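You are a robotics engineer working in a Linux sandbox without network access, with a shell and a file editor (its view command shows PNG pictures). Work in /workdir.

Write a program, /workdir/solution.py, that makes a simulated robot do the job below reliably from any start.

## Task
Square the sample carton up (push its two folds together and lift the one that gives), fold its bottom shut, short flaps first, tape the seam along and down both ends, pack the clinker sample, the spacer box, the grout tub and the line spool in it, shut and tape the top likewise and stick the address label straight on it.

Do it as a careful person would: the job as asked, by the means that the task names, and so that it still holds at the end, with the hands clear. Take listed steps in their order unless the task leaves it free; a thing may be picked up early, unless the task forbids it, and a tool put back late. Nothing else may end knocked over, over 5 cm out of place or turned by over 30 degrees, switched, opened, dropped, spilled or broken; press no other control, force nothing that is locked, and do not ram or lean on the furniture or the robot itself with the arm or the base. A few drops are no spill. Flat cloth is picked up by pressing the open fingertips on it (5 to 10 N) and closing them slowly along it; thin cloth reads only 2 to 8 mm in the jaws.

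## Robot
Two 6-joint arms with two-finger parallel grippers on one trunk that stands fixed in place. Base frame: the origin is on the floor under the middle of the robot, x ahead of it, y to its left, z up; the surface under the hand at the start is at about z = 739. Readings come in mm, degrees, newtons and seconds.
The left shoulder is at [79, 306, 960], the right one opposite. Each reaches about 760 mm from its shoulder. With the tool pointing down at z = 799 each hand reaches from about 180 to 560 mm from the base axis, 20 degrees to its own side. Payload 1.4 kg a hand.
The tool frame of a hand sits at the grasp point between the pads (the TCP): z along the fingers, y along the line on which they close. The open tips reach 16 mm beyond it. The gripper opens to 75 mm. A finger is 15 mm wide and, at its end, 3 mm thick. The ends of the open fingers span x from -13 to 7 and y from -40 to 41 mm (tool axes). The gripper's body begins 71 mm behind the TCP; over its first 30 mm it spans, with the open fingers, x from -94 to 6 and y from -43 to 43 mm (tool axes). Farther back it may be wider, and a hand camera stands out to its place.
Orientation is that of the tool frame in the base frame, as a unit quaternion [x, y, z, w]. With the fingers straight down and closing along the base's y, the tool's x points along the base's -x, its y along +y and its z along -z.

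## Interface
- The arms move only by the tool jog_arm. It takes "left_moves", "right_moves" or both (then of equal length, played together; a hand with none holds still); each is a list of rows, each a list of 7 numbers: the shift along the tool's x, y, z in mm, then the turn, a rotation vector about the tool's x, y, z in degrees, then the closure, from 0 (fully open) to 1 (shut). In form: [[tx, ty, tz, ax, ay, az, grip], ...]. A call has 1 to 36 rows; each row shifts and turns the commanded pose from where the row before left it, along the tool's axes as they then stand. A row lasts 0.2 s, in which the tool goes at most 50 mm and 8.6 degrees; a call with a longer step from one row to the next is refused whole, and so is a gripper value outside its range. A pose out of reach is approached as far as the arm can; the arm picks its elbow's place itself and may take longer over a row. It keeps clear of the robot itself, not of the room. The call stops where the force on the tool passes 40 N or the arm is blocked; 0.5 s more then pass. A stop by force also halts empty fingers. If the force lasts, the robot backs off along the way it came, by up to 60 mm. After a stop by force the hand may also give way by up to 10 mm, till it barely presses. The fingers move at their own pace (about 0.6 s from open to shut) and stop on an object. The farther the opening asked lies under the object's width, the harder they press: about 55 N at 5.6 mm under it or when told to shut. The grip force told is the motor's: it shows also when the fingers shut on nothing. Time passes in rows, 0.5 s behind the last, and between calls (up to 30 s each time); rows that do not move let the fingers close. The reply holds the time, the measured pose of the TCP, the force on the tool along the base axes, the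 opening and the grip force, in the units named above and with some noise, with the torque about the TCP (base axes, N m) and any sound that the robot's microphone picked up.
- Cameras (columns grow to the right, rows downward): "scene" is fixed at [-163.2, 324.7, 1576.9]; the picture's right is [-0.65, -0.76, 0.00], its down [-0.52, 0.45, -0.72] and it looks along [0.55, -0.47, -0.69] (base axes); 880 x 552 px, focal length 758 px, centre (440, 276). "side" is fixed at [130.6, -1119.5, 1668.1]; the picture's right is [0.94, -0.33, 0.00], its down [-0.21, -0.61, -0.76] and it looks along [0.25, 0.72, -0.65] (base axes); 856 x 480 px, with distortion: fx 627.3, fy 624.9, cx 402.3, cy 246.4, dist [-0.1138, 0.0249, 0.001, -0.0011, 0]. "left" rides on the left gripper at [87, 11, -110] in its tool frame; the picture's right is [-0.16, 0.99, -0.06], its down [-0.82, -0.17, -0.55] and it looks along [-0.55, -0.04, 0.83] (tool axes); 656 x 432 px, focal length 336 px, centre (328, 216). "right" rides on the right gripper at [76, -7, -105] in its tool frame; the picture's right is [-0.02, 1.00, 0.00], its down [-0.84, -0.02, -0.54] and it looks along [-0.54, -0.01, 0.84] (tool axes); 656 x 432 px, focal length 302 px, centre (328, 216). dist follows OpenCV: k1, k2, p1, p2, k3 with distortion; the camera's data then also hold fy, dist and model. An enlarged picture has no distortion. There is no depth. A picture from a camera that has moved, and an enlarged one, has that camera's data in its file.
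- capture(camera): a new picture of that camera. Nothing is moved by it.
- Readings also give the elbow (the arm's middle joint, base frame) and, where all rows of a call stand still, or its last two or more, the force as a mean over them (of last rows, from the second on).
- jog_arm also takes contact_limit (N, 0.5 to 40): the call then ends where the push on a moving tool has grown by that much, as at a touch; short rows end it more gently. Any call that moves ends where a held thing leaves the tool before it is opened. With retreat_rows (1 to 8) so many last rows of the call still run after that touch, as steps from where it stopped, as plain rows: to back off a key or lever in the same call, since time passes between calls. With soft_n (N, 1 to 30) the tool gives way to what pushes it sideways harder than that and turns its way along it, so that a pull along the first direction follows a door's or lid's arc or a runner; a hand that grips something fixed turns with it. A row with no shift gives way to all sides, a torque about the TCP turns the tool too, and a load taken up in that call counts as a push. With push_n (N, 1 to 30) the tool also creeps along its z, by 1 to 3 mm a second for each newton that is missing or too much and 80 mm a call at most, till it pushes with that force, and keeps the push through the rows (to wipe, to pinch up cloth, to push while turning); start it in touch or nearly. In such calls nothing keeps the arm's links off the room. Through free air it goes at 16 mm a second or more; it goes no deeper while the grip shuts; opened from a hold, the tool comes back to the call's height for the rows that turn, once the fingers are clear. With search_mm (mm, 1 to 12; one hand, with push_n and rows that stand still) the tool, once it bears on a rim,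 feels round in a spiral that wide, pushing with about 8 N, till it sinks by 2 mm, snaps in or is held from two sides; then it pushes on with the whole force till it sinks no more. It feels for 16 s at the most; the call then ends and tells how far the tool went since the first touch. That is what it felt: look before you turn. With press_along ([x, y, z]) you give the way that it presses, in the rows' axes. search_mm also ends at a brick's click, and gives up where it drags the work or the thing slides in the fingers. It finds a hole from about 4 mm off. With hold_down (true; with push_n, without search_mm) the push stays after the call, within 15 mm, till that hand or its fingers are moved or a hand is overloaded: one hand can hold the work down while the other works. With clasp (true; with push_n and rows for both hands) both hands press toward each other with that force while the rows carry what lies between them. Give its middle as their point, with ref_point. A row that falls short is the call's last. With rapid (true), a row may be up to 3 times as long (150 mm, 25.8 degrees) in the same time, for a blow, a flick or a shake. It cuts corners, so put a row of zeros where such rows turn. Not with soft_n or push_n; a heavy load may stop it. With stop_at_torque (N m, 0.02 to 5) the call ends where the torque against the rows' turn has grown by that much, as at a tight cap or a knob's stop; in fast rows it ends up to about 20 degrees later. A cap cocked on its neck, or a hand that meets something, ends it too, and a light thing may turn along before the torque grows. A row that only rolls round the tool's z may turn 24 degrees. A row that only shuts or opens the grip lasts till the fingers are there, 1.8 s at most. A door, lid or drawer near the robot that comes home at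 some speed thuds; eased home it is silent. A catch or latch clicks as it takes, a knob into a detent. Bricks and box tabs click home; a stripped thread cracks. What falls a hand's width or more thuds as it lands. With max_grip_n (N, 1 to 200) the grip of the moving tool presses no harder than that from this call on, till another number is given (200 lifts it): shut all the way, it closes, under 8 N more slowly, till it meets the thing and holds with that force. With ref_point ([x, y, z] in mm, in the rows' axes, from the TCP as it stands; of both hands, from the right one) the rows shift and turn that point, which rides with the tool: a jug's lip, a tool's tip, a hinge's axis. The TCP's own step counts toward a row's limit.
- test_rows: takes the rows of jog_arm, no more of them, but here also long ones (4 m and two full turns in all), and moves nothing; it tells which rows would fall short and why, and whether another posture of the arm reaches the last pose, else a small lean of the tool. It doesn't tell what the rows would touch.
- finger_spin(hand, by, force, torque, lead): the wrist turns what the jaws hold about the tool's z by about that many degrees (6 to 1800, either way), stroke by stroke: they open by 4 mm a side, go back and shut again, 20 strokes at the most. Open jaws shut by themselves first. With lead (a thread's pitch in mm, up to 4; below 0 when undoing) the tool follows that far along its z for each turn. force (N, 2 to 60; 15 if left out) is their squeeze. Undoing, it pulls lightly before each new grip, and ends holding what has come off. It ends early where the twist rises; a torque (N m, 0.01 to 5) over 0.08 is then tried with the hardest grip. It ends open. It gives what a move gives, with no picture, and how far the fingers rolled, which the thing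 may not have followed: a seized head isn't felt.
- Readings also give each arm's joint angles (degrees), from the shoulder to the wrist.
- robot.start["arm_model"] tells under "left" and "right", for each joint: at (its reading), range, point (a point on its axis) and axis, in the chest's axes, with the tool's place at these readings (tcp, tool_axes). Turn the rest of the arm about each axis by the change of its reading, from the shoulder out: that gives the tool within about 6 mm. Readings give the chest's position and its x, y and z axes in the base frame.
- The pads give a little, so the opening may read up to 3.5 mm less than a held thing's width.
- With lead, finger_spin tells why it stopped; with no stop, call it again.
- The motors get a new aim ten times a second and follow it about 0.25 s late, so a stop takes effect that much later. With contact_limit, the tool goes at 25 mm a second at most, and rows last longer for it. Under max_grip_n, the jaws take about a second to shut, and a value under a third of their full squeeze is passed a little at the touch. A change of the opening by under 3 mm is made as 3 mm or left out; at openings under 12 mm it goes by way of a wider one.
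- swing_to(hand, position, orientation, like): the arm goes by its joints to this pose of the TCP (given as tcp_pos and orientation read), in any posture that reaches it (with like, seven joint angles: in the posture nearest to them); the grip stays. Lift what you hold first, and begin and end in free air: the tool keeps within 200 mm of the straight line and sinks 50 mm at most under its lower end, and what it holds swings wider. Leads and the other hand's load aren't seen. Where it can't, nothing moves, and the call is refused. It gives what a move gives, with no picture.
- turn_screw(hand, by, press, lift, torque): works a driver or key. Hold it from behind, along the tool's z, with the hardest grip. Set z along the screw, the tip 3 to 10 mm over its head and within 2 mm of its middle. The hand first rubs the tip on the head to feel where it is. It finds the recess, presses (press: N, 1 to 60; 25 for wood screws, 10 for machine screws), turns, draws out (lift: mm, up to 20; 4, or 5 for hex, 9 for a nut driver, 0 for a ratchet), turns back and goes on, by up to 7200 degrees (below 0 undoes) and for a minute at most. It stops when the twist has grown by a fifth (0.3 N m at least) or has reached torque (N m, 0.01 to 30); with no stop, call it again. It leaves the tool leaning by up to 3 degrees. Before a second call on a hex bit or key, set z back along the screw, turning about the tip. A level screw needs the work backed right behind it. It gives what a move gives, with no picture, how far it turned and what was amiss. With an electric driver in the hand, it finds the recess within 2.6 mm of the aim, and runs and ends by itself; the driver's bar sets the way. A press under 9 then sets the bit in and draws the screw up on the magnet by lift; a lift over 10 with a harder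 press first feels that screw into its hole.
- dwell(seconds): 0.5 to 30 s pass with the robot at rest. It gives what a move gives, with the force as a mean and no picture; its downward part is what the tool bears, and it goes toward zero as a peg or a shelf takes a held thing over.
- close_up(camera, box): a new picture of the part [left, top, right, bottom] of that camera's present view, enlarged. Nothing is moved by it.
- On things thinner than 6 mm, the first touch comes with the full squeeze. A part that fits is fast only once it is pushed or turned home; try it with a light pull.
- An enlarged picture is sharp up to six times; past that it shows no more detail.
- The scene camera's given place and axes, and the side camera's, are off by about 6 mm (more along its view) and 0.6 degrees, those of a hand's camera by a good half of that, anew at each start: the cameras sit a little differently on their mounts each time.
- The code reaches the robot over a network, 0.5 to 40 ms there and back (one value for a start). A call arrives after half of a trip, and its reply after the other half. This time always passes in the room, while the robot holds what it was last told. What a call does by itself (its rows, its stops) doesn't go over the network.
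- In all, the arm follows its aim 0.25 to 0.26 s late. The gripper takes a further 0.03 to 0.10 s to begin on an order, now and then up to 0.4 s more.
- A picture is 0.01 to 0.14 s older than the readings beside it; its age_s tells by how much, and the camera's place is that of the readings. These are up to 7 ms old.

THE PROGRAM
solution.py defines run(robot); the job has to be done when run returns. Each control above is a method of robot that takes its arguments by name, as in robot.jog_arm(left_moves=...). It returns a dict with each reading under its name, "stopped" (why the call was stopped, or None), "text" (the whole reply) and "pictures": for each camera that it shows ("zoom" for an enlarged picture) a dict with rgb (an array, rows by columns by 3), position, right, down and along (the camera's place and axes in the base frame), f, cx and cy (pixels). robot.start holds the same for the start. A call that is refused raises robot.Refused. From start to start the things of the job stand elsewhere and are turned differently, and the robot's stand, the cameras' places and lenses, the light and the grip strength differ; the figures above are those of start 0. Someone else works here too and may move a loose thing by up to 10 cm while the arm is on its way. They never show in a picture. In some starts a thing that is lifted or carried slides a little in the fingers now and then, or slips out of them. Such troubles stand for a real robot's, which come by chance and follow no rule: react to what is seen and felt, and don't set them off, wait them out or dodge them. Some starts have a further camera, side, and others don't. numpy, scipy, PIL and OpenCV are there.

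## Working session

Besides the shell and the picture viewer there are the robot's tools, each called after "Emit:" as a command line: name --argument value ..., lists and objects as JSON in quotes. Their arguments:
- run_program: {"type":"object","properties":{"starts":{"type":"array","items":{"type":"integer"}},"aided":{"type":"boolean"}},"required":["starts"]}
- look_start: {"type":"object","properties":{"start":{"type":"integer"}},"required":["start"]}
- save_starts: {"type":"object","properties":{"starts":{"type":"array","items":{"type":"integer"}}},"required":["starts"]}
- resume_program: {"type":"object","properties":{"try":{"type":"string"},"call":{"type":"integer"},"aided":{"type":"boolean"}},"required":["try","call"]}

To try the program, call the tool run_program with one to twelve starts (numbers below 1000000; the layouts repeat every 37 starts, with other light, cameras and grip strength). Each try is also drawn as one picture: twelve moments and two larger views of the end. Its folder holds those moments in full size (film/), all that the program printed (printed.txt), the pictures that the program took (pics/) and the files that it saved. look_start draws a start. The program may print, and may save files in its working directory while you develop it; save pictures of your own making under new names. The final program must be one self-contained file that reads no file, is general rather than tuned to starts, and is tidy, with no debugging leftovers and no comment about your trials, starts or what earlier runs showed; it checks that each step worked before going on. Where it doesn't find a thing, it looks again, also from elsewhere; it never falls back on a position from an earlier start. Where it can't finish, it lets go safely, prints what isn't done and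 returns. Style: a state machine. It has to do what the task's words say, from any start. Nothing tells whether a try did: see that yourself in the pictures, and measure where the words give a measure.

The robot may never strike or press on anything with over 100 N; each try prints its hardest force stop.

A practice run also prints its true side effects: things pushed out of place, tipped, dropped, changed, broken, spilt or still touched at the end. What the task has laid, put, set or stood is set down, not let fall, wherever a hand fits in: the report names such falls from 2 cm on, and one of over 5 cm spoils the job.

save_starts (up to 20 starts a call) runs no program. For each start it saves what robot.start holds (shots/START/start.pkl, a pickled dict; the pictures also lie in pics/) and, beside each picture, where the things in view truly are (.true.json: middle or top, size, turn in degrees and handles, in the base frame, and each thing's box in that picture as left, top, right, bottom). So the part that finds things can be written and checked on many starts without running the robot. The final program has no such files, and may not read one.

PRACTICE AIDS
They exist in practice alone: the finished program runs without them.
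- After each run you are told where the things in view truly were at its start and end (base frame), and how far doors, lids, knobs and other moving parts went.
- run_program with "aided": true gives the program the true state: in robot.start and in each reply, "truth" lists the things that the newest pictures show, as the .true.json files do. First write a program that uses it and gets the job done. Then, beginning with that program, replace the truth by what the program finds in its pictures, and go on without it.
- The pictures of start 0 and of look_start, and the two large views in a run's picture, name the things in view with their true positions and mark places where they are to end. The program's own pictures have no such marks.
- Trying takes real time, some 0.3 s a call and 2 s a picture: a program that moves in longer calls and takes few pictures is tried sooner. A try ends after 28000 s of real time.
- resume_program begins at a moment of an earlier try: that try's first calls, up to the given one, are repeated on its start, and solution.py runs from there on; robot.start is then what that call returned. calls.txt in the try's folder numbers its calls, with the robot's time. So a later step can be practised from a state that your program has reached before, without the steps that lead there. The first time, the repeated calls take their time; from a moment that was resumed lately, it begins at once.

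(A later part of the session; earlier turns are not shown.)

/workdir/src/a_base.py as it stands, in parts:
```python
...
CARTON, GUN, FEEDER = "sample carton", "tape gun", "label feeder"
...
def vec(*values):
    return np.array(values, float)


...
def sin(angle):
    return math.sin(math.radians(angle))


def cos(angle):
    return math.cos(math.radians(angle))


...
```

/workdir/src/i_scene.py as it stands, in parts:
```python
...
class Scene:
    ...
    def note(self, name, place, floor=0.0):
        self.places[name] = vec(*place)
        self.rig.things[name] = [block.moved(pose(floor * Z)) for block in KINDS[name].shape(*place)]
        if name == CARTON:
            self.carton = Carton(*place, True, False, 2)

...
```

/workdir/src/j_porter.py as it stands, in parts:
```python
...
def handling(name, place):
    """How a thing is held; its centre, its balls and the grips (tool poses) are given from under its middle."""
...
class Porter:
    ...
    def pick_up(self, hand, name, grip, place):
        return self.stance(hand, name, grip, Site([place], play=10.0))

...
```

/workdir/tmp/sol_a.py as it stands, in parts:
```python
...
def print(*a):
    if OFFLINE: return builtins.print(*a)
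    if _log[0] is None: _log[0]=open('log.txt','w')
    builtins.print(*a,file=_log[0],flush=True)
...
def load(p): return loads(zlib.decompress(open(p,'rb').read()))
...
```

```bash
cd /workdir && cat src/i_scene.py && cat exp/job.py && cat tools/mk.sh tools/sum.sh
```

```text
# ---------------------------------------------------------------- the scene

LINE_OF_SIGHT = unit((-0.3, 0, 0.95))


class Scene:
    """Where the things are, as last seen, and the ways to look at them."""

    def __init__(self, rig):
        self.rig, self.places, self.views = rig, {}, []
        self.carton = self.edge = None

    def note(self, name, place, floor=0.0):
        self.places[name] = vec(*place)
        self.rig.things[name] = [block.moved(pose(floor * Z)) for block in KINDS[name].shape(*place)]
        if name == CARTON:
            self.carton = Carton(*place, True, False, 2)

    def note_carton(self, carton):
        self.carton, self.rig.things[CARTON] = carton, carton.blocks()

    def survey(self):
        """Look over the bench from many sides, calibrate on these views and find the bench in them."""
        rig, views, postures = self.rig, [], []
        rig.things = {"unseen": [Block(pose((600, 0, -39)), (900, 2000, 340)), Block(pose((820, 0, 111)), (400, 2000, 500))]}
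        rig.right.travel(rig.right.chain.forward(vec(*SURVEY["right"][-1])), 0)
        for hand in rig.hands:
            for joints in SURVEY[hand.side]:
                hand.travel(hand.chain.forward(vec(*joints)), 0)
                hand.move(hand.aim)
                views.append(rig.see(hand.side))
                postures.append([rig.left.joints, rig.right.joints])
        for y in (130, -200, -530):
            views += rig.close_ups(vec(480, y, 0), 270)
        calibrate(rig, views, postures + postures[-1:] * (len(views) - len(postures)))
        self.edge = placed(*scan(bench_edge, (), np.arange(-14, 14, 0.5), views,
                                 lambda grid: (abs(grid[..., 1] + 200) < 3) & (grid[..., 0] < 430))[0])
        self.note_bench()
        return views

    def note_bench(self):
        """The bench counts as a little lower than it is; a slanted wall stands for all that is at its back."""
        backdrop = self.edge @ pose((400, 0, 0), rot(35 * Y)) @ pose((100, 0, 150))
        self.rig.things = {"bench": [Block(self.edge @ pose((400, 0, -60)), (800, 2000, 100))],
                           "backdrop": [Block(backdrop, (200, 2000, 400))]}

    def clear_of(self, points, *but):
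        """How far each point is from the nearest known thing on the bench."""
        blocks = self.rig.obstacles("bench", "backdrop", *but)
        return np.min([np.full(points.shape[:-1], 999.0), *(block.distance(points) for block in blocks)], axis=0)

    def find(self, name, views, radius=math.inf, least=0.35):
        """Look for a thing in these views within a radius of its last place; tell whether it was found."""
        kind, last = KINDS[name], self.places.get(name)
        sizes = kind.sizes if last is None else last[3:]
        spread = [4, 4, 0.7 * np.ptp(kind.yaws[:2]), *(0.06 * (last is None) * size for size in sizes)]
        others = self.rig.obstacles("bench", "backdrop", name)

        def allowed(grid):
            coarse = self.clear_of(grid[::4, ::4] + 15 * Z, name) > 5
            near = True if last is None else np.linalg.norm(grid[..., :2] - last[:2], axis=-1) < radius
            return cv2.resize(np.uint8(coarse), grid.shape[1::-1]) * near * (apply(inverse(self.edge), grid)[..., 0] > 0)

        def fitted(guess):
            middle = vec(*guess[:2], 20)
            nearest = sorted((view for view in views if view.frames(middle)), key=lambda view: view.scale(middle))
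            return fit(kind.shape, [*guess, *sizes], spread, nearest[:6], others)

        def fits():
            if last is not None:
                yield fitted(last[:3])
            yield from map(fitted, scan(kind.shape, sizes, kind.yaws, views, allowed))

        best, quality = best_of(fits(), lambda result: result[1], math.inf if last is None else 0.45)
        self.quality = quality
        if quality > least:
            self.note(name, best[0])
        return quality > least

    def review(self, names):
        """Note which of these things new pictures plainly show elsewhere; tell whether there are any."""
        views, moved = self.glance(vec(450, -170, 20), 400), False
        for name in names:
            last, carton = self.places[name], self.carton
            if self.find(name, views, 130, 0.42) and norm(self.places[name][:2] - last[:2]) > 9:
                moved = True
            else:
                self.note(name, last)
                self.carton = carton
        return moved

    def viewpoint(self, hand, point, distance, turn=0):
        """A free pose from which the hand's camera looks at a point."""
        bearing = hand.bearing(point) + turn
        poses = (pose(point, pointing(bearing + aside, pitch)) @ pose(-hand.camera[:3, 3] - far * distance * LINE_OF_SIGHT)
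                 for far in (1, 1.3, 0.85) for aside in (0, -25, 25, -50, 50) for pitch in (15, 30, 0, 45))
        return choose(poses, lambda tool: min(hand.margin([tool]), ball_clearance(hand.sweep([tool]), hand.other.body())),
                      "look at the work", enough=30, least=10)

    def look(self, hand, point, distance=330, turn=0):
        hand.travel(self.viewpoint(hand, point, distance, turn))
        hand.move(hand.aim)
        return self.rig.see(hand.side)

    def locate(self, name, hand):
        """Find a thing again, first from where the hand is and then from elsewhere; tell how far it has moved."""
        last = self.places.get(name, vec(460, 300 * hand.way - 100))
        middle = vec(*last[:2], 20)
        views = [self.rig.see(hand.side), *self.rig.close_ups(middle, 250)]
        for turn, radius in ((0, 130), (35, 160), (-35, 250), (None, math.inf)):
            if self.find(name, views, radius):
                return norm(self.places[name][:2] - last[:2])
            if turn is not None:
                views.append(self.look(hand, middle, 380, turn))
        raise Trouble(f"the {name} is not to be seen")

    def glance(self, centre, radius):
        """New pictures from where the hands are and from the fixed cameras."""
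        return [*(self.rig.see(side) for side in SIDES), *self.rig.close_ups(centre, radius)]

    def track(self, shift=6.0, turn=2.5, corner=0.0, flaps=0.0, unknown=(), rivals=()):
        """Correct the carton's state by new pictures and tell whether it was found.

        The numbers tell how unsure each part of the state is; unknown flaps may stand at any angle;
        rivals are quite other states that it may be in.
        """
        self.views = self.glance(self.carton.frame[:3, 3], 260)
        spread = vec(shift, shift, turn, corner, flaps, flaps, flaps, flaps)
        cartons = [self.carton, *rivals]
        carton, quality = self.best_fit(cartons, spread)
        if quality < 0.38:
            offsets = itertools.product(range(-120, 121, 48), range(-120, 121, 48), (0, -20, 20))
            starts = (start.moved(start.place + offset) for offset, start in itertools.product(offsets, cartons))
            carton, quality = self.best_fit([carton, self.best_fit(starts, (16, 16, 8, 0, 0, 0, 0, 0))[0]], spread)
        self.quality = quality
        if quality > 0.28:
            self.note_carton(carton)
            for k in unknown:
                self.expect({k: self.flap_angle(k)})
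        return quality > 0.28

    def best_fit(self, cartons, spread):
        """Of some guesses at the carton, the one that can be fitted best to the last views, fitted, and how well."""
        others = self.rig.obstacles("bench", "backdrop", CARTON)

        def fitted(old):
            def carton_at(x, y, yaw, corner, *flaps):
                return Carton(x, y, yaw, old.lying, old.sealed, corner, flaps)

            state, quality = fit(lambda *state: carton_at(*state).blocks(), (*old.place, old.corner, *old.flaps), spread, self.views, others)
            return carton_at(*state), quality

        return max(map(fitted, cartons), key=lambda result: result[1])

    def flap_angle(self, k, benefit=0.08):
        """The angle at which a flap shows best; the expected one has the benefit of the doubt."""
        others = self.carton.blocks()
        del others[k]
        fits = (fit(lambda angle: [self.carton.flap(k, angle)], [start], [2], self.views, others) for start in range(-18, 91, 6))
        return max((quality + benefit * (abs(angle - self.carton.flaps[k]) < 12), angle) for (angle,), quality in fits)[1]

    def contrast(self, spot, aside, outward):
        """How much a spot of the carton stands out from the card beside it in the last views that face it; None if unseen."""
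        points = apply(self.carton.frame, np.outer((-1, 0, 1), aside)[:, None] + np.outer(range(-6, 7, 3), X) + spot)
        colours = [contrasts(view.colours(points)).mean(1) for view in self.views
                   if unit(apply(inverse(self.carton.frame), view.frame[:3, 3]) - spot) @ outward > (0.05 if outward[2] else 0.5)
                   and in_sight(view, points.reshape(-1, 3), self.rig.obstacles("bench", "backdrop")).all()]
        return max((min(norm(middle - one), norm(middle - other)) for one, middle, other in colours), default=None)

    def covered(self, spots, aside, outward=Z):
        """For each of the spots that is in sight, whether something other than card shows there."""
        return [value > 0.075 for value in (self.contrast(spot, aside, outward) for spot in spots) if value is not None]

    def tape_shows(self):
        """Whether the last views show tape along the seam, and whether on each end wall, as far as that is in sight."""
        top = self.covered([(0, y, TOP + 2) for y in range(-90, 91, 30)], 45 * X)
        ends = (self.covered([(0, way * (END + 3), z) for z in (24, 30)], 45 * X, way * Y) for way in (1, -1))
        return 2 * sum(top) > len(top), *(any(end) or not end for end in ends)

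    def label_shows(self):
        return any(self.covered([(x, y, TOP + 2) for x in (-40, -55) for y in (-20, 0, 20)], 85 * Y))

    def label_place(self, expected, spread):
        """The label's middle and turn (x, y, yaw) on the carton, as the last views show it near a pose."""
        def blocks(*miss):
            return [Block(expected @ pose(miss[:3], rot(miss[3:])), (76, 114, 1))]

        miss, quality = fit(blocks, np.zeros(6), spread, self.views)
        seen_label(self, expected, miss, quality, blocks(*miss))
        miss *= quality > 0.3
        return vec(*(inverse(self.carton.frame) @ blocks(*miss)[0].frame)[:2, 3], miss[5])

    def read_flaps(self):
        """Take the angles of all flaps from the last views; what lies under a folded flap is shut, and likely so under tape."""
        self.expect(dict.fromkeys(range(4), 90))
        front = self.flap_angle(FRONT, 0.15 * self.tape_shows()[0])
        self.expect({FRONT: front, BACK: front})
        self.expect({BACK: self.flap_angle(BACK, 0.15 if front > 72 else 0.05)})
        for k in (LEFT, RIGHT) * int(self.carton.flaps[2:].max() < 22):
            self.expect({k: self.flap_angle(k, 0)})

    def expect(self, angles):
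        """Take some flaps (number: angle) to stand otherwise."""
        old = self.carton
        self.note_carton(Carton(*old.place, old.lying, old.sealed, old.corner, [angles.get(*flap) for flap in enumerate(old.flaps)]))

# ---- dev logging
STOP=None; STRICT=False; GAUGE=[np.eye(4)]; LAST={}; NPIC=[0]
def oracle(T):
    P={k[14:]:v for k,v in T.items() if k.startswith('sample carton ')}
    th=[P[k]['now'] if k!='back wall' else 180-P[k]['now'] for k in P if k.endswith('wall')]
    th=th[0] if th else LAST.get('th',90); LAST['th']=th
    d=vec(sin(th),-cos(th),0); n=vec(cos(th),sin(th),0)
    W={'left':(110*Y+2*n,-n),'right':(-110*Y-2*n,n),'front':(-80*d-2*X,X),'back':(80*d+2*X,-X)}
    m,w=[],[]
    if 'sample carton' in T: m+=[W['front'][0]]; w+=[T['sample carton']['centre']]
    for k,v in P.items():
        k=k.split()
        if k[0]=='inside': continue
        c,inw=W[k[0]]
        if k[1]=='wall': m+=[c,c+60*Z]; w+=[v['centre'],np.array(v['centre'])+60*np.array(v['axis'])]
        else:
            e=Z if k[1]=='bottom' else -Z; pv=c+e*(46.5 if k[0] in SIDES else 50.5); f=v['now']
            m+=[pv,pv+40*(e*cos(f)+inw*sin(f)),pv+60*np.cross(e,inw)]; w+=[v['pivot'],v['centre'],np.array(v['pivot'])+60*np.array(v['axis'])]
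    if len(m)<3: return None,th,{}
    m,w=np.array(m),np.array(w,float); A=Rotation.align_vectors(w-w.mean(0),m-m.mean(0))[0].as_matrix()
    return GAUGE[0]@pose(w.mean(0)-A@m.mean(0),A),th,{k[:-5]:v['now'] for k,v in P.items() if k.endswith('flap')}
def true_place(n):
    t=TRUTH.get({'tape gun':'red tape gun','spare roll':'spare tape roll','label feeder':'address label'}.get(n,n))
    if t is None: return np.zeros(3)
    p=vec(*t['centre']); yaw=t['yaw']
    if n=='tape gun': p=np.array(t['handles'][0])+rot(yaw*Z)@vec(128,24,0)
    if n in('sample carton','label feeder'): yaw+=90
    return vec(*apply(GAUGE[0],p)[:2],yaw+heading(GAUGE[0][:3,0]))
def fresh(job):
    for k in [k for k in TRUTH if k.startswith('sample carton')]: del TRUTH[k]
def true_carton(job):
    B,th,F=oracle(TRUTH)
    if B is None: return None,'unseen'
    c=job.scene.carton; names=[w+' bottom' for w in ('left','right','front','back')]
    if c.sealed: B=B@pose(axes=rot(180*Y)); names=[w+' top' for w in ('left','right','back','front')]
    D=inverse(c.frame)@B
    return B,f"d{I(D[:3,3])}{I(turn_of(D))} W{th:.0f} F "+' '.join('%.0f'%F[n] if n in F else '?' for n in names)
def probe(job,tag,pic=False):
    if OFFLINE or not TRUTH: return
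    rig=job.rig; fresh(job); v=rig.close_ups(job.scene.carton.frame[:3,3],230) if pic else rig.see('scene'); B,s=true_carton(job)
    if pic: shot(tag,[cv2.resize(w.rgb,(400,400*w.rgb.shape[0]//w.rgb.shape[1])) for w in v][:1])
    c=job.scene.carton.frame if B is None else B
    H=[f"{h.side[0].upper()}{I(apply(inverse(c)@h.tool,TIP))}f{I(h.force@c[:3,:3])}w{h.width:.1f}" for h in rig.hands if norm(h.tool[:3,3]-c[:3,3])<290]
    if job.porter.under_way and job.porter.under_way.name==GUN:
        G=inverse(c)@rig.right.tool@inverse(shifted(LAST.get('grip',WORKING_GRIP),-29*Z)); H=H[:1]+['roller'+I(apply(G,ROLLER)),'lean %.0f'%atan2(-G[1,0],-G[2,0]),'f'+I(rig.right.force@c[:3,:3])]
    if s==LAST.get('s'): s=''
    else: LAST['s']=s
    print(' ',rig.robot._n,tag,s,*H,rig.heard[LAST.get('h',0):]); LAST['h']=len(rig.heard)
def shot(tag,ims):
    NPIC[0]+=1; sheet(ims,'p%02d_%s.png'%(NPIC[0],tag),len(ims))
def wrap_method(cls,name):
    def deco(f):
        old=getattr(cls,name); new=functools.wraps(old)(lambda *a,**k:f(old,*a,**k)); setattr(cls,name,new)
    return deco
@wrap_method(Scene,'track')
def _(old,self,*a,**k):
    fresh(JOB); ok=old(self,*a,**k); c=self.carton
    print(' ',self.rig.robot._n,'track',I(c.place),'W%.0f'%c.corner,I(c.flaps),'q%.2f'%self.quality,'| true',true_carton(JOB)[1] if TRUTH else '')
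    shot('track',[overlay(v,c.blocks(),260) for v in self.views]); save('p%02d'%NPIC[0],dict(views=self.views,carton=c,truth=dict(TRUTH),gauge=GAUGE[0],things=self.rig.things))
    return ok
@wrap_method(Scene,'find')
def _(old,self,name,views,*a):
    first=name not in self.places; was=self.places.get(name); ok=old(self,name,views,*a)
    if (not first or not ok) and not(len(a)>1 and (not ok or norm(self.places[name][:2]-was[:2])<9)):
        e=self.places[name][:3]-true_place(name) if TRUTH and ok else np.zeros(3); e[2]=wrap(e[2],180)*(len(KINDS[name].yaws)>1)
        print(' ',self.rig.robot._n,'find',name,I(self.places.get(name,[])[:3]),'q%.2f'%self.quality,'err',I(e))
        if not ok or norm(e)>5: NPIC[0]+=1; save('f%02d'%NPIC[0],dict(views=views,name=name,places=self.places,edge=self.edge,things=self.rig.things,truth=dict(TRUTH),gauge=GAUGE[0]))
    return ok
@wrap_method(Porter,'put')
def _(old,self,t):
    old(self,t)
    if t.site.floor and TRUTH and not OFFLINE:
        TRUTH.pop(t.name,0); self.rig.see(t.hand.side); u=TRUTH.get(t.name); c=self.scene.carton
        print('  put',t.name,'m%d'%t.margin,u and I(apply(inverse(c.frame)@GAUGE[0],u['centre']))+' yaw %d'%wrap(u['yaw']-c.place[2]+90,180))
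class Halt(Exception): pass
def staged(name):
    @wrap_method(Job,name)
    def _(old,self):
        if name==STOP or (name+'2'==STOP and self.scene.carton.sealed): raise Halt
        print(self.rig.robot._n,name.upper())
        try: out=old(self)
        except Trouble as t:
            import traceback; print('  at','>'.join(f.name for f in traceback.extract_tb(t.__traceback__) if f.name not in('run','_','<lambda>','move','<genexpr>')))
            if OFFLINE or STRICT: print(t); raise Halt(t)
            if self.scene.carton: probe(self,'trouble',True)
            raise
        if name=='survey' and TRUTH and not OFFLINE:
            N=[n for n in (*LOADS,CARTON,FEEDER,'spare roll') if n in self.scene.places and (n!='spare roll' or 'spare tape roll' in TRUTH)]
            a=np.array([[*true_place(n)[:2],0] for n in N]); b=np.array([[*self.scene.places[n][:2],0] for n in N]); a0,b0=a-a.mean(0),b-b.mean(0)
            A=rot(atan2(np.cross(a0,b0)[:,2].sum(),(a0*b0).sum())*Z); GAUGE[0]=pose(b.mean(0)-A@a.mean(0)-TRUTH['spacer box']['foot_top_z'][0]*Z,A)
            print('  gauge',I(b.mean(0)-a.mean(0)),'%.1f'%heading(A[:,0]),'resid %.1f'%np.abs(a0@A.T-b0).max(),'W',self.work_place,list(self.rig.fixed))
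        return out
for _n in 'spread recover realign hold_shut survey clear draw square stand ready_gun fold_short fold_long tape lay_gun tip_over pack peel_label stick_label tidy'.split():
    if hasattr(Job,_n): staged(_n)
def run(robot):
    global JOB
    JOB=Job(robot)
    try: JOB.run()
    except Halt as h:
        if OFFLINE and h.args: raise h.args[0]

_tr=[None]
@wrap_method(Rig,'jog')
def _(old,self,rows,options):
    try: return old(self,rows,options)
    finally:
        if not OFFLINE:
            if _tr[0] is None: _tr[0]=open('trace.txt','w')
            f=sys._getframe(); N=[]
            while f: N+=[f.f_code.co_name]*(f.f_code.co_name not in('_','<lambda>','run','move','<module>')); f=f.f_back
            s=''; T={t['name']:t for t in self.last}; c=JOB.scene.carton; B=np.eye(4)
            if c is not None:
                B=c.frame
                if any(k.startswith('sample carton') for k in T):
                    fresh(JOB); TRUTH.update(T); s=true_carton(JOB)[1]
            H=[f"{h.side[0].upper()}{I(apply(inverse(B)@h.tool,TIP))}e{I((h.tool-p[-1][1].tool)[:3,3]@B[:3,:3])}f{I(h.force@B[:3,:3])}w{h.width:.1f}" for h,p in rows.items()]
            builtins.print(self.robot._n-1,'<'.join(N[:2]),*H,s,self.heard[LAST.get('t',0):],'|',*[I(h.joints)+I(h.model.solve(p[-1][0])[0]) for h,p in rows.items()],file=_tr[0],flush=True); LAST['t']=len(self.heard)
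def seen_slip(porter,name,slip,q,views,blocks,hand,grip):
    t=TRUTH.get({'tape gun':'red tape gun'}.get(name,name)); s=''; LAST['grip']=grip@pose(slip[:3],rot(slip[3:]))
    if t: s=I(apply(grip@inverse(hand.tool)@GAUGE[0],t['centre']))+''.join(I(apply(grip@inverse(hand.tool)@GAUGE[0],h)) for h in t.get('handles',[]))
    print('  slip',name,I(slip),'q%.2f'%q,'true centre',s); shot('slip',[overlay(v,blocks,260) for v in views])
@wrap_method(Scene,'tape_shows')
def _(old,self):
    if OFFLINE: return True,True
    if sys._getframe(2).f_code.co_name=='read_flaps': return old(self)
    f=lambda c:'-' if c is None else str(min(9,int(c*40)))
    print('  tape',*(''.join(f(self.contrast((0,y,z),45*X,np.sign(y)*Y)) for z in range(45,-20,-5)) for y in (END+3,-END-3)),old(self)); return old(self)

def seen_label(scene,expected,miss,q,blocks):
    t=TRUTH.get('address label'); s=t and I(apply(inverse(expected)@GAUGE[0],t['centre']))+' yaw %d tilt %s'%(wrap(t['yaw']+heading(GAUGE[0][:3,0])-scene.carton.place[2],180),t.get('tilt'))
    print('  label',I(miss),'q%.2f'%q,'true',s); shot('label',[overlay(v,blocks,260) for v in scene.views])
def seen_push(job,excess):
    if OFFLINE or not TRUTH or not STOP: return
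    fresh(job); job.rig.see('scene'); builtins.print('  push f%.0f W%.1f x%.0f'%(norm(job.right.force[:2]),oracle(TRUTH)[1],excess),file=_tr[0],flush=True)
#!/bin/bash
# usage: [STOP=state] mk.sh : builds solution.py from src/*.py + dev logging
cd /workdir; (cat src/*.py exp/dev.py exp/job.py "$@"; [ -n "$STOP" ] && echo "STOP='$STOP'"; echo "run=guarded(run)") > solution.py; python3 -m py_compile solution.py && echo built
#!/bin/bash
# brief of the last run_program call: troubles and checks only
cd /workdir; n=${1:-$(ls runs | tail -1 | cut -d_ -f1)}; for d in runs/${n}_*; do echo "== $d"; grep -E '^  at |Trouble|Not done|carton is packed|>> #|Error|^  (tape|label|put) |REALIGN|SPREAD|DRAW' $d/log.txt | sed 's/Trouble in trying to /! /; s/  put \([a-z]*\) [a-z]*/ \1/; s/ yaw / /' | cut -c1-170 | awk '/^ [a-z]|^[0-9]+ [A-Z]/{printf " %s",$0;next}{print}'; done
```

```bash
cd /workdir && cat tools/dry.py && cat tools/kin.py; ls runs | tail -3; ls runs/090* 
```

```text
# kinematic dry run of the job on layouts: dry.py [-v] [layouts]
import sys,os; os.environ['OMP_NUM_THREADS']='1'; sys.path[:0]=['/workdir/tools','/workdir']
from mock import *
import pickle, time, traceback
from multiprocessing import Pool
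LAY=pickle.load(open('/workdir/tmp/lay.pkl','rb')); V='-v' in sys.argv; OUT=[]
S.print=lambda *a:OUT.append(' '.join(map(str,a))) if V else None
def survey(self):
    for h in self.rig.hands: h.chain.base=S.about(h.chain.foot-739*S.Z,-1*S.Y)@S.pose(-739*S.Z); h.start_from_here()
    self.edge=S.placed(*LAY[K]['edge']); self.note_bench(); return []
def find(self,name,views,*a):
    if name not in self.places:
        p=LAY[K][name]
        if name=='crayon pack' and p[1]<LAY[K]['label feeder'][1]+120: return False
        if len(p)==5: p=p*[1,1,0,1,1]
        self.note(name,p)
    return True
S.Scene.survey=survey; S.Scene.find=find; S.Scene.track=lambda self,*a,**k:True; S.Porter.true_grip=lambda s,t:t.grip
S.Rig.see=lambda *a:None; S.Rig.close_ups=lambda *a:[]
_grip=S.Hand.grip; _take=S.Porter.take; HELD={}
def take(self,t):
    name,hand=t[:2]
    HELD[hand.side]=S.handling(name,self.scene.places[name]).width; OUT.append(hand.side[0].upper()+':'+name.split()[-1][:3]+'/%d'%round(np.degrees(np.arcsin(abs(t.take[2,1]))))*int(name==S.GUN)); return _take(self,t)
S.Porter.take=take
_t=S.Hand.take
def t(self,r):
    _t(self,r)
    if getattr(self,'jaws',9)<1: self.width=HELD.get(self.side,3); HELD[self.side+'x']=1
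    elif HELD.pop(self.side+'x',0): HELD.pop(self.side,0)
S.Hand.take=t
_ch=S.choose
def choose(options,score,purpose,enough=15.,least=-3.):
    b,top=S.best_of(options,score,enough)
    if top<min(enough,5): OUT.append('[%s %d]'%(purpose,top))
    if top<least: raise S.Trouble('no room')
    return b
S.choose=choose
_ap=S.Porter.approach
def ap(self,name,pl):
    t=_ap(self,name,pl)
    if t.margin<8: OUT.append('[%d]'%t.margin)
    return t
S.Porter.approach=ap
exec(open('/workdir/tools/dry_extra.py').read())
def one(k):
    global K; K=k; OUT.clear(); HELD.clear(); r=Rb(k); t0=time.time()
    try: S.run(r)
    except S.Trouble as e: OUT.append('FAIL '+'>'.join(f.name for f in traceback.extract_tb(e.__traceback__) if f.name not in('one','run','_','<lambda>','choose','ap'))+': '+str(e))
    return f"{k} n{r._n} {time.time()-t0:.0f}s W{S.WORK_PLACES.index(S.JOB.work_place)} "+('\n' if V else ' ').join(OUT)
if __name__=='__main__':
    ks=[int(a) for a in sys.argv[1:] if a!='-v'] or range(37)
    for o in (Pool(2).imap(one,ks) if len(ks)>1 else map(one,ks)): print(o)
import sys; sys.path[:0]=['/workdir/tools','/workdir']
from mock import *
from solution import *
OUT=[]; exec(open('/workdir/tools/dry_extra.py').read().split('def choose')[0])
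r=Rb(2); job=Job(r); rig=job.rig; L,R=rig.hands
for h in rig.hands: h.chain.base=about(h.chain.foot-739*Z,-1*Y)@pose(-BENCH_HEIGHT*Z)
job.scene.edge=placed(250,-200,0); job.scene.note_bench()
def mw(h,T,w,*but):
    T=whole(T) if isinstance(T,dict) else T; B=rig.obstacles('backdrop',*but); m=h.margin(T,B,w); return '%d %s'%(m,why(m,h,T,B,w))
090_start2
090_start7
090_start9
runs/090_start0:
calls.txt
film
film.png
log.txt
p01.pkl
p01_track.png
p02.pkl
p02_track.png
p03.pkl
p03_track.png
p04.pkl
p04_track.png
p05.pkl
p05_track.png
p06.pkl
p06_track.png
p07.pkl
p07_track.png
p08.pkl
p08_track.png
p09.pkl
p09_track.png
p10_slip.png
p11.pkl
p11_track.png
p12.pkl
p12_track.png
p13.pkl
p13_track.png
p14.pkl
p14_track.png
p15.pkl
p15_track.png
p16.pkl
p16_track.png
p17.pkl
p17_track.png
p18.pkl
p18_track.png
p19.pkl
p19_track.png
p20.pkl
p20_track.png
p21.pkl
p21_track.png
p22.pkl
p22_track.png
p23.pkl
p23_track.png
p24.pkl
p24_track.png
p25.pkl
p25_track.png
p26_slip.png
p27.pkl
p27_track.png
p28_label.png
p29_laid.png
p30.pkl
p30_track.png
p31_label.png
pics
printed.txt
solution.py
trace.txt

runs/090_start10:
calls.txt
f05.pkl
film
film.png
log.txt
p01.pkl
p01_track.png
p02.pkl
p02_track.png
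p03.pkl
p03_track.png
p04.pkl
p04_track.png
p06.pkl
p06_track.png
p07.pkl
p07_track.png
p08.pkl
p08_track.png
p09.pkl
p09_track.png
p10.pkl
p10_track.png
p11.pkl
p11_track.png
p12_slip.png
p13.pkl
p13_track.png
p14_trouble.png
p15.pkl
p15_track.png
p16.pkl
p16_track.png
p17.pkl
p17_track.png
p18.pkl
p18_track.png
p19_slip.png
p20.pkl
p20_track.png
p21.pkl
p21_track.png
p22.pkl
p22_track.png
p23.pkl
p23_track.png
p24.pkl
p24_track.png
p25.pkl
p25_track.png
p26.pkl
p26_track.png
p27.pkl
p27_track.png
p28.pkl
p28_track.png
p29.pkl
p29_track.png
p30.pkl
p30_track.png
p31.pkl
p31_track.png
p32.pkl
p32_track.png
p33_slip.png
p34.pkl
p34_track.png
p35_label.png
p36_laid.png
p37.pkl
p37_track.png
p38_label.png
pics
printed.txt
solution.py
trace.txt

runs/090_start11:
calls.txt
f01.pkl
f02.pkl
f03.pkl
f04.pkl
f05.pkl
f09.pkl
f11.pkl
film
film.png
log.txt
p06.pkl
p06_track.png
p07.pkl
p07_track.png
p08.pkl
p08_track.png
p10_trouble.png
p12.pkl
p12_track.png
p13_trouble.png
p14.pkl
p14_track.png
p15_trouble.png
p16.pkl
p16_track.png
p17_trouble.png
p18.pkl
p18_track.png
p19_trouble.png
p20.pkl
p20_track.png
p21_trouble.png
p22.pkl
p22_track.png
p23_trouble.png
p24.pkl
p24_track.png
pics
printed.txt
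solution.py
trace.txt

runs/090_start2:
calls.txt
film
film.png
log.txt
p01.pkl
p01_track.png
p02.pkl
p02_track.png
p03.pkl
p03_track.png
p04.pkl
p04_track.png
p05.pkl
p05_track.png
p06.pkl
p06_track.png
p07.pkl
p07_track.png
p08.pkl
p08_track.png
p09_slip.png
p10.pkl
p10_track.png
p11_trouble.png
p12.pkl
p12_track.png
p13_trouble.png
p14.pkl
p14_track.png
p15_trouble.png
p16.pkl
p16_track.png
p17_trouble.png
p18.pkl
p18_track.png
p19_trouble.png
p20_trouble.png
p21_trouble.png
p22_trouble.png
pics
printed.txt
solution.py
trace.txt

runs/090_start7:
calls.txt
film
film.png
log.txt
p01.pkl
p01_track.png
p02.pkl
p02_track.png
p03.pkl
p03_track.png
p04_trouble.png
p05.pkl
p05_track.png
p06_trouble.png
p07.pkl
p07_track.png
p08_trouble.png
p09.pkl
p09_track.png
p10_trouble.png
p11.pkl
p11_track.png
p12_trouble.png
p13.pkl
p13_track.png
p14_trouble.png
p15.pkl
p15_track.png
p16_trouble.png
p17.pkl
p17_track.png
pics
printed.txt
solution.py
trace.txt

runs/090_start9:
calls.txt
f03.pkl
f06.pkl
f09.pkl
f12.pkl
film
film.png
log.txt
p01_trouble.png
p02.pkl
p02_track.png
p04_trouble.png
p05.pkl
p05_track.png
p07_trouble.png
p08.pkl
p08_track.png
p10_trouble.png
p11.pkl
p11_track.png
p13_trouble.png
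p14.pkl
p14_track.png
p15.pkl
p15_track.png
p16.pkl
p16_track.png
p17.pkl
p17_track.png
p18.pkl
p18_track.png
p19.pkl
p19_track.png
p20.pkl
p20_track.png
p21.pkl
p21_track.png
p22.pkl
p22_track.png
p23.pkl
p23_track.png
p24_slip.png
p25.pkl
p25_track.png
p26.pkl
p26_track.png
p27.pkl
p27_track.png
p28.pkl
p28_track.png
p29_trouble.png
p30.pkl
p30_track.png
p31.pkl
p31_track.png
p32.pkl
p32_track.png
p33.pkl
p33_track.png
p34.pkl
p34_track.png
p35.pkl
p35_track.png
p36.pkl
p36_track.png
p37.pkl
p37_track.png
p38.pkl
p38_track.png
p39.pkl
p39_track.png
p40.pkl
p40_track.png
p41.pkl
p41_track.png
p42.pkl
p42_track.png
p43_slip.png
p44.pkl
p44_track.png
p45_label.png
p46_laid.png
p47.pkl
p47_track.png
p48_label.png
pics
printed.txt
solution.py
trace.txt
```

```bash
cd /workdir && cut -c1-190 runs/090_start11/log.txt | head -60; python3 -u tools/dry.py -v 20 2>&1 | tail -22 | cut -c1-200; python3 -c "
import pickle;L=pickle.load(open('tmp/lay.pkl','rb'))
for k in (11,20): print(k,{n:[round(float(x)) for x in v] for n,v in L[k].items()})"
```

```text
1 SURVEY
  gauge (11 30 0) 4.6 resid 166.6 W (445, -250, 28) ['scene', 'side']
140 CLEAR
  151 find clinker sample (380 -90 147) q0.54 err (0 -20 -5)
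  179 find clinker sample (374 97 31) q0.52 err (14 -19 -4)
182 CLEAR
  191 find spacer box (496 -110 57) q0.54 err (-1 -29 -5)
  215 find spacer box (465 68 30) q0.51 err (13 -27 -4)
220 CLEAR
220 DRAW
  239 drawn (-7 0 -5)(-2 -1 1) d(-1 24 12)(10 0 0) W2 F 0 -0 -0 0 L(5 132 112)f(7 0 -4)w0.0 R(7 -103 17)f(7 1 -3)w0.0 
  250 find sample carton (448 -321 -19) q0.52 err (-17 -27 -4)
  goal (445 -320 -20)
250 CLEAR
250 SQUARE
  creep -1.1
  creep -0.9
  creep -0.7
  301 span -4.8 d(48 58 -11)(3 0 0) W39 F 0 -0 0 0 L(-47 144 -2)f(-1 6 -2)w0.0 R(51 -200 20)f(3 -8 1)w0.0 
  313 over d(-23 88 -5)(3 0 0) W135 F ? -0 0 0 R(59 -85 8)f(9 -2 1)w0.0 
  327 track (448 -318 -21) W88 (0 0 0 0) q0.46 | true d(-1 32 -8)(5 0 0) W88 F 0 -0 0 0
327 STAND
  346 light d(-1 31 -9)(4 0 0) W88 F 0 -0 0 -8 R(84 -29 105)f(0 0 0)w7.8 
  368 track (444 -244 28) W85 (1 -1 1 1) q0.48 | true d(23 17 1)(0 0 5) W85 F 0 -0 0 1
368 SPREAD
  387 apart d(20 17 1)(0 0 4) W85 F 0 -0 -22 -21 L(82 -12 102)f(-4 2 0)w2.5 R(-126 -19 100)f(3 0 1)w2.5 
  408 track (437 -249 28) W85 (1 -1 -8 -10) q0.47 | true d(23 17 1)(0 0 5) W85 F 0 -0 -8 -8
408 READY_GUN
  417 find tape gun (509 -705 -18) q0.66 err (-45 -31 -5)
  at ready_gun>shift_gun>bring>put>travel>jog
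  435 trouble d(22 17 1)(0 0 5) W85 F ? -0 ? ? roller(-344 -342 -159) lean -17 f(1 1 -1) 
Trouble in trying to shut and tape the bottom: stopped in row 3 (right hand): the held thing left the tool; the commanded pose is now the measured one
435 RECOVER
  442 find tape gun (527 -718 -14) q0.54 err (-47 -32 -17)
  454 track (438 -249 28) W85 (1 -1 -8 -9) q0.47 | true d(22 17 1)(0 0 5) W85 F 0 -0 -8 -8
454 READY_GUN
  at ready_gun>shift_gun>bring>approach
  459 trouble d(22 17 1)(0 0 5) W85 F 0 -0 -8 -8 R(-151 -10 176)f(0 0 0)w74.5 
Trouble in trying to shut and tape the bottom: no hand can get at the tape gun
459 RECOVER
  475 track (437 -249 28) W85 (0 -1 -8 -9) q0.47 | true d(23 17 1)(0 0 5) W85 F 0 -0 -8 -8
475 READY_GUN
  at ready_gun>shift_gun>bring>approach
  480 trouble d(23 17 1)(0 0 5) W85 F 0 -0 -8 -8 R(-151 -10 176)f(0 1 0)w74.5 
Trouble in trying to shut and tape the bottom: no hand can get at the tape gun
480 RECOVER
  496 track (437 -249 28) W85 (0 -1 -6 -9) q0.46 | true d(22 17 1)(0 0 5) W85 F 0 -0 -8 -8
496 READY_GUN
  at ready_gun>shift_gun>bring>approach
  501 trouble d(22 17 1)(0 0 5) W85 F 0 -0 -8 -8 R(-151 -11 175)f(0 0 0)w74.5 
Trouble in trying to shut and tape the bottom: no hand can get at the tape gun
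501 RECOVER
  517 track (437 -249 28) W85 (0 -1 -7 -10) q0.47 | true d(23 17 1)(0 0 5) W85 F 0 -0 -8 -8
517 READY_GUN
  at ready_gun>shift_gun>bring>approach
  522 trouble d(23 17 1)(0 0 5) W85 F 0 -0 -8 -8 R(-151 -11 175)f(-1 0 -1)w74.5 
Trouble in trying to shut and tape the bottom: no hand can get at the tape gun
522 RECOVER
  538 track (437 -249 28) W85 (1 -1 -8 -9) q0.46 | true d(23 17 1)(0 0 5) W85 F 0 -0 -8 -8
538 READY_GUN
133 READY_GUN
133 FOLD_SHORT
151 READY_GUN
151 FOLD_SHORT
169 READY_GUN
169 FOLD_SHORT
169 FOLD_LONG
195 HOLD_SHUT
204 TAPE
R:gun/0
248 TIP_OVER
262 STAND
279 SPREAD
297 PACK
R:tub
314 PACK
L:spo
R:spo
350 PACK
  at pack>park
there is no room to set the clinker sample aside
FAIL pack>park: there is no room to set the clinker sample aside
11 {'sample carton': [478, -327, -25], 'label feeder': [598, -109, -8], 'tape gun': [510, -707, 15], 'spare roll': [490, -927, 0, 103, 49], 'crayon pack': [567, 119, -28, 140, 56, 20], 'grout tub': [387, 4, 99, 52, 38], 'line spool': [494, -2, 144, 49, 35], 'spacer box': [494, -112, -123, 83, 50, 35], 'clinker sample': [379, -92, 147, 122, 55, 24], 'edge': [263, -200, -6]}
20 {'sample carton': [494, -340, 6], 'label feeder': [683, -12, -7], 'tape gun': [565, -676, -6], 'spare roll': [545, -896, 0, 103, 49], 'crayon pack': [663, 208, 0, 151, 60, 22], 'grout tub': [445, -95, -5, 51, 40], 'line spool': [564, 17, -73, 52, 35], 'spacer box': [458, 55, 26, 78, 47, 34], 'clinker sample': [533, -98, 117, 118, 53, 25], 'edge': [362, -200, -5]}
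```

```bash
cd /workdir && ls shots | tr '\n' ' '; cat > tmp/g1.py <<'E'
import json,glob,pickle,numpy as np
L=pickle.load(open('tmp/lay.pkl','rb'))
for k in range(37):
    T={}
    for f in glob.glob(f'shots/{k}/pics/*.true.json'):
        d=json.load(open(f)); d=d if isinstance(d,list) else d.get('things',d)
        for t in d: T[t['name']]=t
    t=T.get('red tape gun'); s=''
    if t:
        y=np.radians(t['yaw']); p=np.array(t['handles'][0][:2])+np.array([[np.cos(y),-np.sin(y)],[np.sin(y),np.cos(y)]])@[128,24]
        s=f"{p.round()} {t['yaw']:.0f}"
    print(k,np.round(L[k]['tape gun']),s,np.round(L[k]['edge']))
E
python3 tmp/g1.py; grep -h -m1 'find tape gun' runs/08[4-9]*/log.txt runs/090*/log.txt /dev/null -H | cut -c1-90
```

```text
0 1 10 11 12 13 14 15 16 17 18 19 2 20 21 22 23 24 25 26 27 28 29 3 30 31 32 33 34 35 36 374 4 41 5 6 7 78 8 9 0 [ 533. -583.   62.]  [ 233. -200.    3.]
1 [ 599. -390.    1.]  [ 340. -200.    5.]
2 [ 600. -593.   23.]  [ 306. -198.    4.]
3 [ 450. -621.    9.]  [ 257. -201.   -7.]
4 [ 534. -458.   43.]  [ 212. -200.    1.]
5 [ 517. -560.    5.]  [ 257. -200.    2.]
6 [ 507. -594.  -15.]  [ 233. -198.   -4.]
7 [ 609. -525.   60.]  [ 298. -198.    5.]
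8 [ 545. -604.   17.]  [ 274. -199.    6.]
9 [ 532. -430.  -15.]  [ 238. -201.    6.]
10 [ 492. -517.  -41.]  [ 213. -200.    1.]
11 [ 510. -707.   15.]  [ 263. -200.   -6.]
12 [ 497. -625.  -20.]  [ 214. -200.    2.]
13 [ 509. -553.  -18.]  [ 261. -198.   -4.]
14 [ 545. -639.  -13.]  [ 270. -200.    4.]
15 [ 569. -545.   46.]  [ 291. -199.    6.]
16 [ 535. -520.    9.]  [ 244. -200.    1.]
17 [ 484. -491.   49.]  [ 290. -200.   -4.]
18 [ 510. -531.    3.]  [ 228. -198.    4.]
19 [ 464. -441.   36.]  [ 246. -200.   -6.]
20 [ 565. -676.   -6.]  [ 362. -200.   -5.]
21 [ 549. -487.   34.]  [ 283. -200.    6.]
22 [ 463. -621.  -21.]  [ 203. -198.    1.]
23 [ 536. -488.  -24.]  [ 289. -199.    6.]
24 [ 586. -653.  -19.]  [ 341. -198.   -5.]
25 [ 487. -458.  -27.]  [ 240. -198.    5.]
26 [ 491. -459.   10.]  [ 243. -198.    4.]
27 [ 493. -429.  -12.]  [ 231. -198.    6.]
28 [ 524. -640.   12.]  [ 291. -198.   -1.]
29 [ 558. -674.   -2.]  [ 289. -202.    3.]
30 [ 566. -640.   -0.]  [ 292. -200.   -2.]
31 [ 552. -722.  -27.]  [ 335. -201.   -7.]
32 [ 556. -547.  -21.]  [ 255. -200.    6.]
33 [ 418. -611.  -33.]  [ 197. -199.   -3.]
34 [ 489. -582.   27.]  [ 211. -202.    4.]
35 [ 480. -487.   51.]  [ 242. -198.    0.]
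36 [ 586. -598.  -42.]  [ 291. -200.    0.]
runs/084_start13/log.txt:  261 find tape gun (489 -550 -19) q0.56 err (3 1 0)
runs/084_start14/log.txt:  235 find tape gun (556 -640 -13) q0.64 err (3 0 -1)
runs/084_start23/log.txt:  237 find tape gun (526 -494 71) q0.60 err (0 2 -1)
runs/085_start0/log.txt:  130 find tape gun (521 -577 63) q0.59 err (-2 1 -1)
runs/085_start1/log.txt:  129 find tape gun (597 -396 0) q0.52 err (2 2 -1)
runs/085_start2/log.txt:  724 find tape gun (590 -595 23) q0.63 err (0 1 0)
runs/085_start3/log.txt:  464 find tape gun (441 -633 9) q0.52 err (1 2 0)
runs/085_start4/log.txt:  130 find tape gun (534 -460 42) q0.70 err (0 3 -1)
runs/085_start5/log.txt:  311 find tape gun (520 -564 5) q0.61 err (2 3 0)
runs/086_start0/log.txt:  151 find tape gun (520 -575 63) q0.60 err (-2 2 -1)
runs/086_start6/log.txt:  191 find tape gun (511 -596 -15) q0.52 err (4 2 0)
runs/087_start0/log.txt:  151 find tape gun (519 -577 63) q0.56 err (-2 2 -1)
runs/087_start1/log.txt:  150 find tape gun (596 -396 0) q0.55 err (2 3 -1)
runs/087_start30/log.txt:  221 find tape gun (560 -643 -1) q0.58 err (3 3 0)
runs/087_start6/log.txt:  191 find tape gun (511 -596 -15) q0.55 err (3 2 0)
runs/087_start7/log.txt:  443 find tape gun (600 -522 61) q0.57 err (-1 4 0)
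runs/088_start0/log.txt:  153 find tape gun (521 -575 63) q0.56 err (-2 2 -1)
runs/088_start9/log.txt:  192 find tape gun (546 -406 50) q0.65 err (-1 5 0)
runs/089_start7/log.txt:  404 find tape gun (600 -523 61) q0.57 err (-1 4 0)
runs/089_start8/log.txt:  535 find tape gun (536 -596 18) q0.67 err (1 2 -1)
runs/090_start0/log.txt:  151 find tape gun (520 -576 63) q0.57 err (-2 2 -1)
runs/090_start10/log.txt:  363 find tape gun (487 -526 -39) q0.60 err (5 1 -1)
runs/090_start11/log.txt:  417 find tape gun (509 -705 -18) q0.66 err (-45 -31 -5)
runs/090_start2/log.txt:  379 find tape gun (591 -594 23) q0.57 err (1 3 0)
runs/090_start9/log.txt:  196 find tape gun (545 -407 50) q0.65 err (-1 3 0)
```

```bash
cd /workdir && cat > tools/gmap.py <<'E'
exec(open('/workdir/tools/kin.py').read())
job.scene.note(GUN,(500,-600,0)); P=job.porter
G=handling(GUN,None).grips
if len(sys.argv)>1: G=eval(sys.argv[1])
for x,y in [(460,-740),(510,-705),(530,-720),(555,-725),(565,-676),(590,-650),(600,-590),(620,-520),(610,-400),(640,-600),(600,-720),(560,-780),(420,-610),(450,-440),(380,-520)]:
    s=''
    for yaw in range(-50,81,10):
        best='..'
        for lim in (0.2,0.5):
          for i,g in enumerate(G):
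            t,_,m=P.pick_up(R,GUN,g,vec(x,y,yaw))
            if m>(8 if i==0 else 2) and abs(t[2,1])<lim: best='%x'%i+('%d'%round(np.degrees(np.arcsin(abs(t[2,1])))/5)); break
          if best!='..': break
        s+=' '+best
    print(x,y,s)
E
python3 tools/gmap.py; python3 - <<'E'
exec(open('/workdir/tools/kin.py').read())
print(R.chain.range, R.chain.foot, R.chain.upper,R.chain.fore,R.chain.wrist_in_tool,R.chain.wrist_drop)
E
```

```text
460 -740  10 10 10 10 10 10 02 04 05 .. .. .. .. ..
510 -705  10 10 10 10 10 10 02 03 05 .. .. .. .. ..
530 -720  10 10 10 10 10 11 22 04 .. .. .. .. .. ..
555 -725  10 10 10 10 11 20 14 05 .. .. .. .. .. ..
565 -676  10 10 10 10 10 11 12 04 05 .. .. .. .. ..
590 -650  10 10 10 10 10 10 12 22 05 .. .. .. .. ..
600 -590  10 10 10 10 10 10 10 12 22 04 .. .. .. ..
620 -520  10 10 10 10 10 10 10 10 01 22 04 35 .. ..
610 -400  10 10 10 10 10 10 10 10 10 01 01 02 04 05
640 -600  10 10 10 10 10 11 12 22 05 .. .. .. .. ..
600 -720  10 10 10 12 20 22 15 .. .. .. .. .. .. ..
560 -780  10 12 20 20 22 15 25 .. .. .. .. .. .. ..
420 -610  10 10 20 15 15 10 00 00 00 00 01 32 04 ..
450 -440  10 10 10 10 10 10 10 10 00 00 00 00 00 00
380 -520  12 35 .. .. .. .. 03 00 00 00 00 00 00 00
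[[-148.  173.]
 [ -88.  118.]
 [   2.  175.]
 [ -88.   88.]
 [   2.  178.]
 [-118.  118.]] [  60.1 -300.1  919.2] 264.04823423003626 252.2573685742399 [ -44.     0.  -166.3] 74.00364759235003
```

```bash
cd /workdir && cat > tmp/g2.py <<'E'
exec(open('/workdir/tools/kin.py').read())
import pickle,__main__
exec(open('/workdir/tools/pk.py').read()) if False else None
E
cat tools/pk.py | head -20; cat exp/dev.py | head -60 | cut -c1-200
```

```text
exec(open('tools/kin.py').read())
SZ={'grout tub':(56,39),'line spool':(54,38),'clinker sample':(119,54,26),'spacer box':(83,50,36)}
def ev(W,slots,play,hands):
    c=Carton(*W,False,True); job.scene.note_bench(); job.scene.note_carton(c)
    for n,(x,y,*a) in slots.items():
        job.scene.places[n]=vec(0,0,0,*SZ[n]); slot=c.frame[:3,:2]@(x,y); site=Site([c.place+slot+(a[0] if a else 90)*Z],8.,(200*Z-slot/3,120*Z,48*Z),play,30.)
        how=handling(n,job.scene.places[n])
        for h in hands:
            o=[]
            for g in how.grips:
                t,_,m=job.porter.stance(h,n,g,site); T=[t,*(shifted(t,u) for u in site.descent)]; m=h.margin(T,rig.obstacles('backdrop',n),how.width+play)
                o.append((m,'%d:%d%s'%(round(atan2(g[0,2],-g[2,2])),m,why(m,h,T,rig.obstacles('backdrop',n),how.width+play).split(':')[1])))
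            print(n[:5],h.side[0],*[s for m,s in sorted(o)[::-1][:7]])
        job.scene.note(n,(*site.places[0],*SZ[n]),8)
if __name__=='__main__': ev((470,-225,32),SLOTS,-6,[R,L])

# ---- dev harness
np.set_printoptions(precision=1, suppress=True, linewidth=200)
import pickle, builtins, os, time, sys, io, zlib, base64
OFFLINE=os.path.exists('tools/mk.sh')
_log=[None]; CALL0=0; STATE=None
def print(*a):
    if OFFLINE: return builtins.print(*a)
    if _log[0] is None: _log[0]=open('log.txt','w')
    builtins.print(*a,file=_log[0],flush=True)
def I(v): return '('+' '.join(str(int(round(x))) for x in v)+')'
class _P(pickle.Pickler):
    def persistent_id(s,o):
        if isinstance(o,type) or callable(o):
            n=getattr(o,'__name__',None)
            if n in globals() and globals()[n] is o and getattr(o,'__module__',None)==__name__: return n
class _U(pickle.Unpickler):
    def persistent_load(s,n): return globals()[n]
def dumps(o): b=io.BytesIO(); _P(b).dump(o); return b.getvalue()
def loads(b): return _U(io.BytesIO(b)).load()
def save(n,o):
    if not OFFLINE: open(n+'.pkl','wb').write(zlib.compress(dumps(o),1))
def load(p): return loads(zlib.decompress(open(p,'rb').read()))
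TRUTH={}
_call=Rig.call
def call(self,c,**k):
    r=_call(self,c,**k)
    for t in r.get('truth',[]): TRUTH[t['name']]=t
    self.last=r.get('truth',[]); self.heard=getattr(self,'heard','')+str(r.get('heard','')).replace('rip','r').replace(', ','')
    for key,v in r.items():
        if 'leant' in key or 'out of reach' in key: print('   >> #',self.robot._n+CALL0-1,key,v)
    return r
Rig.call=call
def guarded(f):
    def run(robot):
        try: f(robot)
        except Exception as e:
            if OFFLINE: raise
            import traceback; print('>'.join(f.name for f in traceback.extract_tb(e.__traceback__) if f.name not in('run','_','<lambda>')) if isinstance(e,Trouble) else ''.join(traceback.format_exc().
    return run
def overlay(v,blocks,size=330,pad=1.25,others=()):
    P=np.vstack([apply(b.frame,edge_marks(b,7)[0]*b.half) for b in blocks]); u=v.project(P); ok=u[:,0]>-999
    if not ok.any(): return np.zeros((size,size,3),np.uint8)
    w=np.clip(u[ok],0,v.rgb.shape[1::-1]); c=(w.min(0)+w.max(0))/2; r=max(20,(w.max(0)-w.min(0)).max()/2*pad); k=size/2/r
    im=cv2.warpAffine(v.rgb,np.array([[k,0,size/2-k*c[0]],[0,k,size/2-k*c[1]]]),(size,size))
    for p in u[in_sight(v,P,[*blocks,*others])]: cv2.circle(im,tuple(np.rint((p-c)*k+size/2).astype(int).tolist()),1,(0,255,255),-1)
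    return im
def sheet(ims,name,cols=4):
    ims=list(ims); ims+=[ims[0]*0]*(-len(ims)%cols); cv2.imwrite(name,np.vstack([np.hstack(ims[i:i+cols]) for i in range(0,len(ims),cols)])[...,::-1])
```

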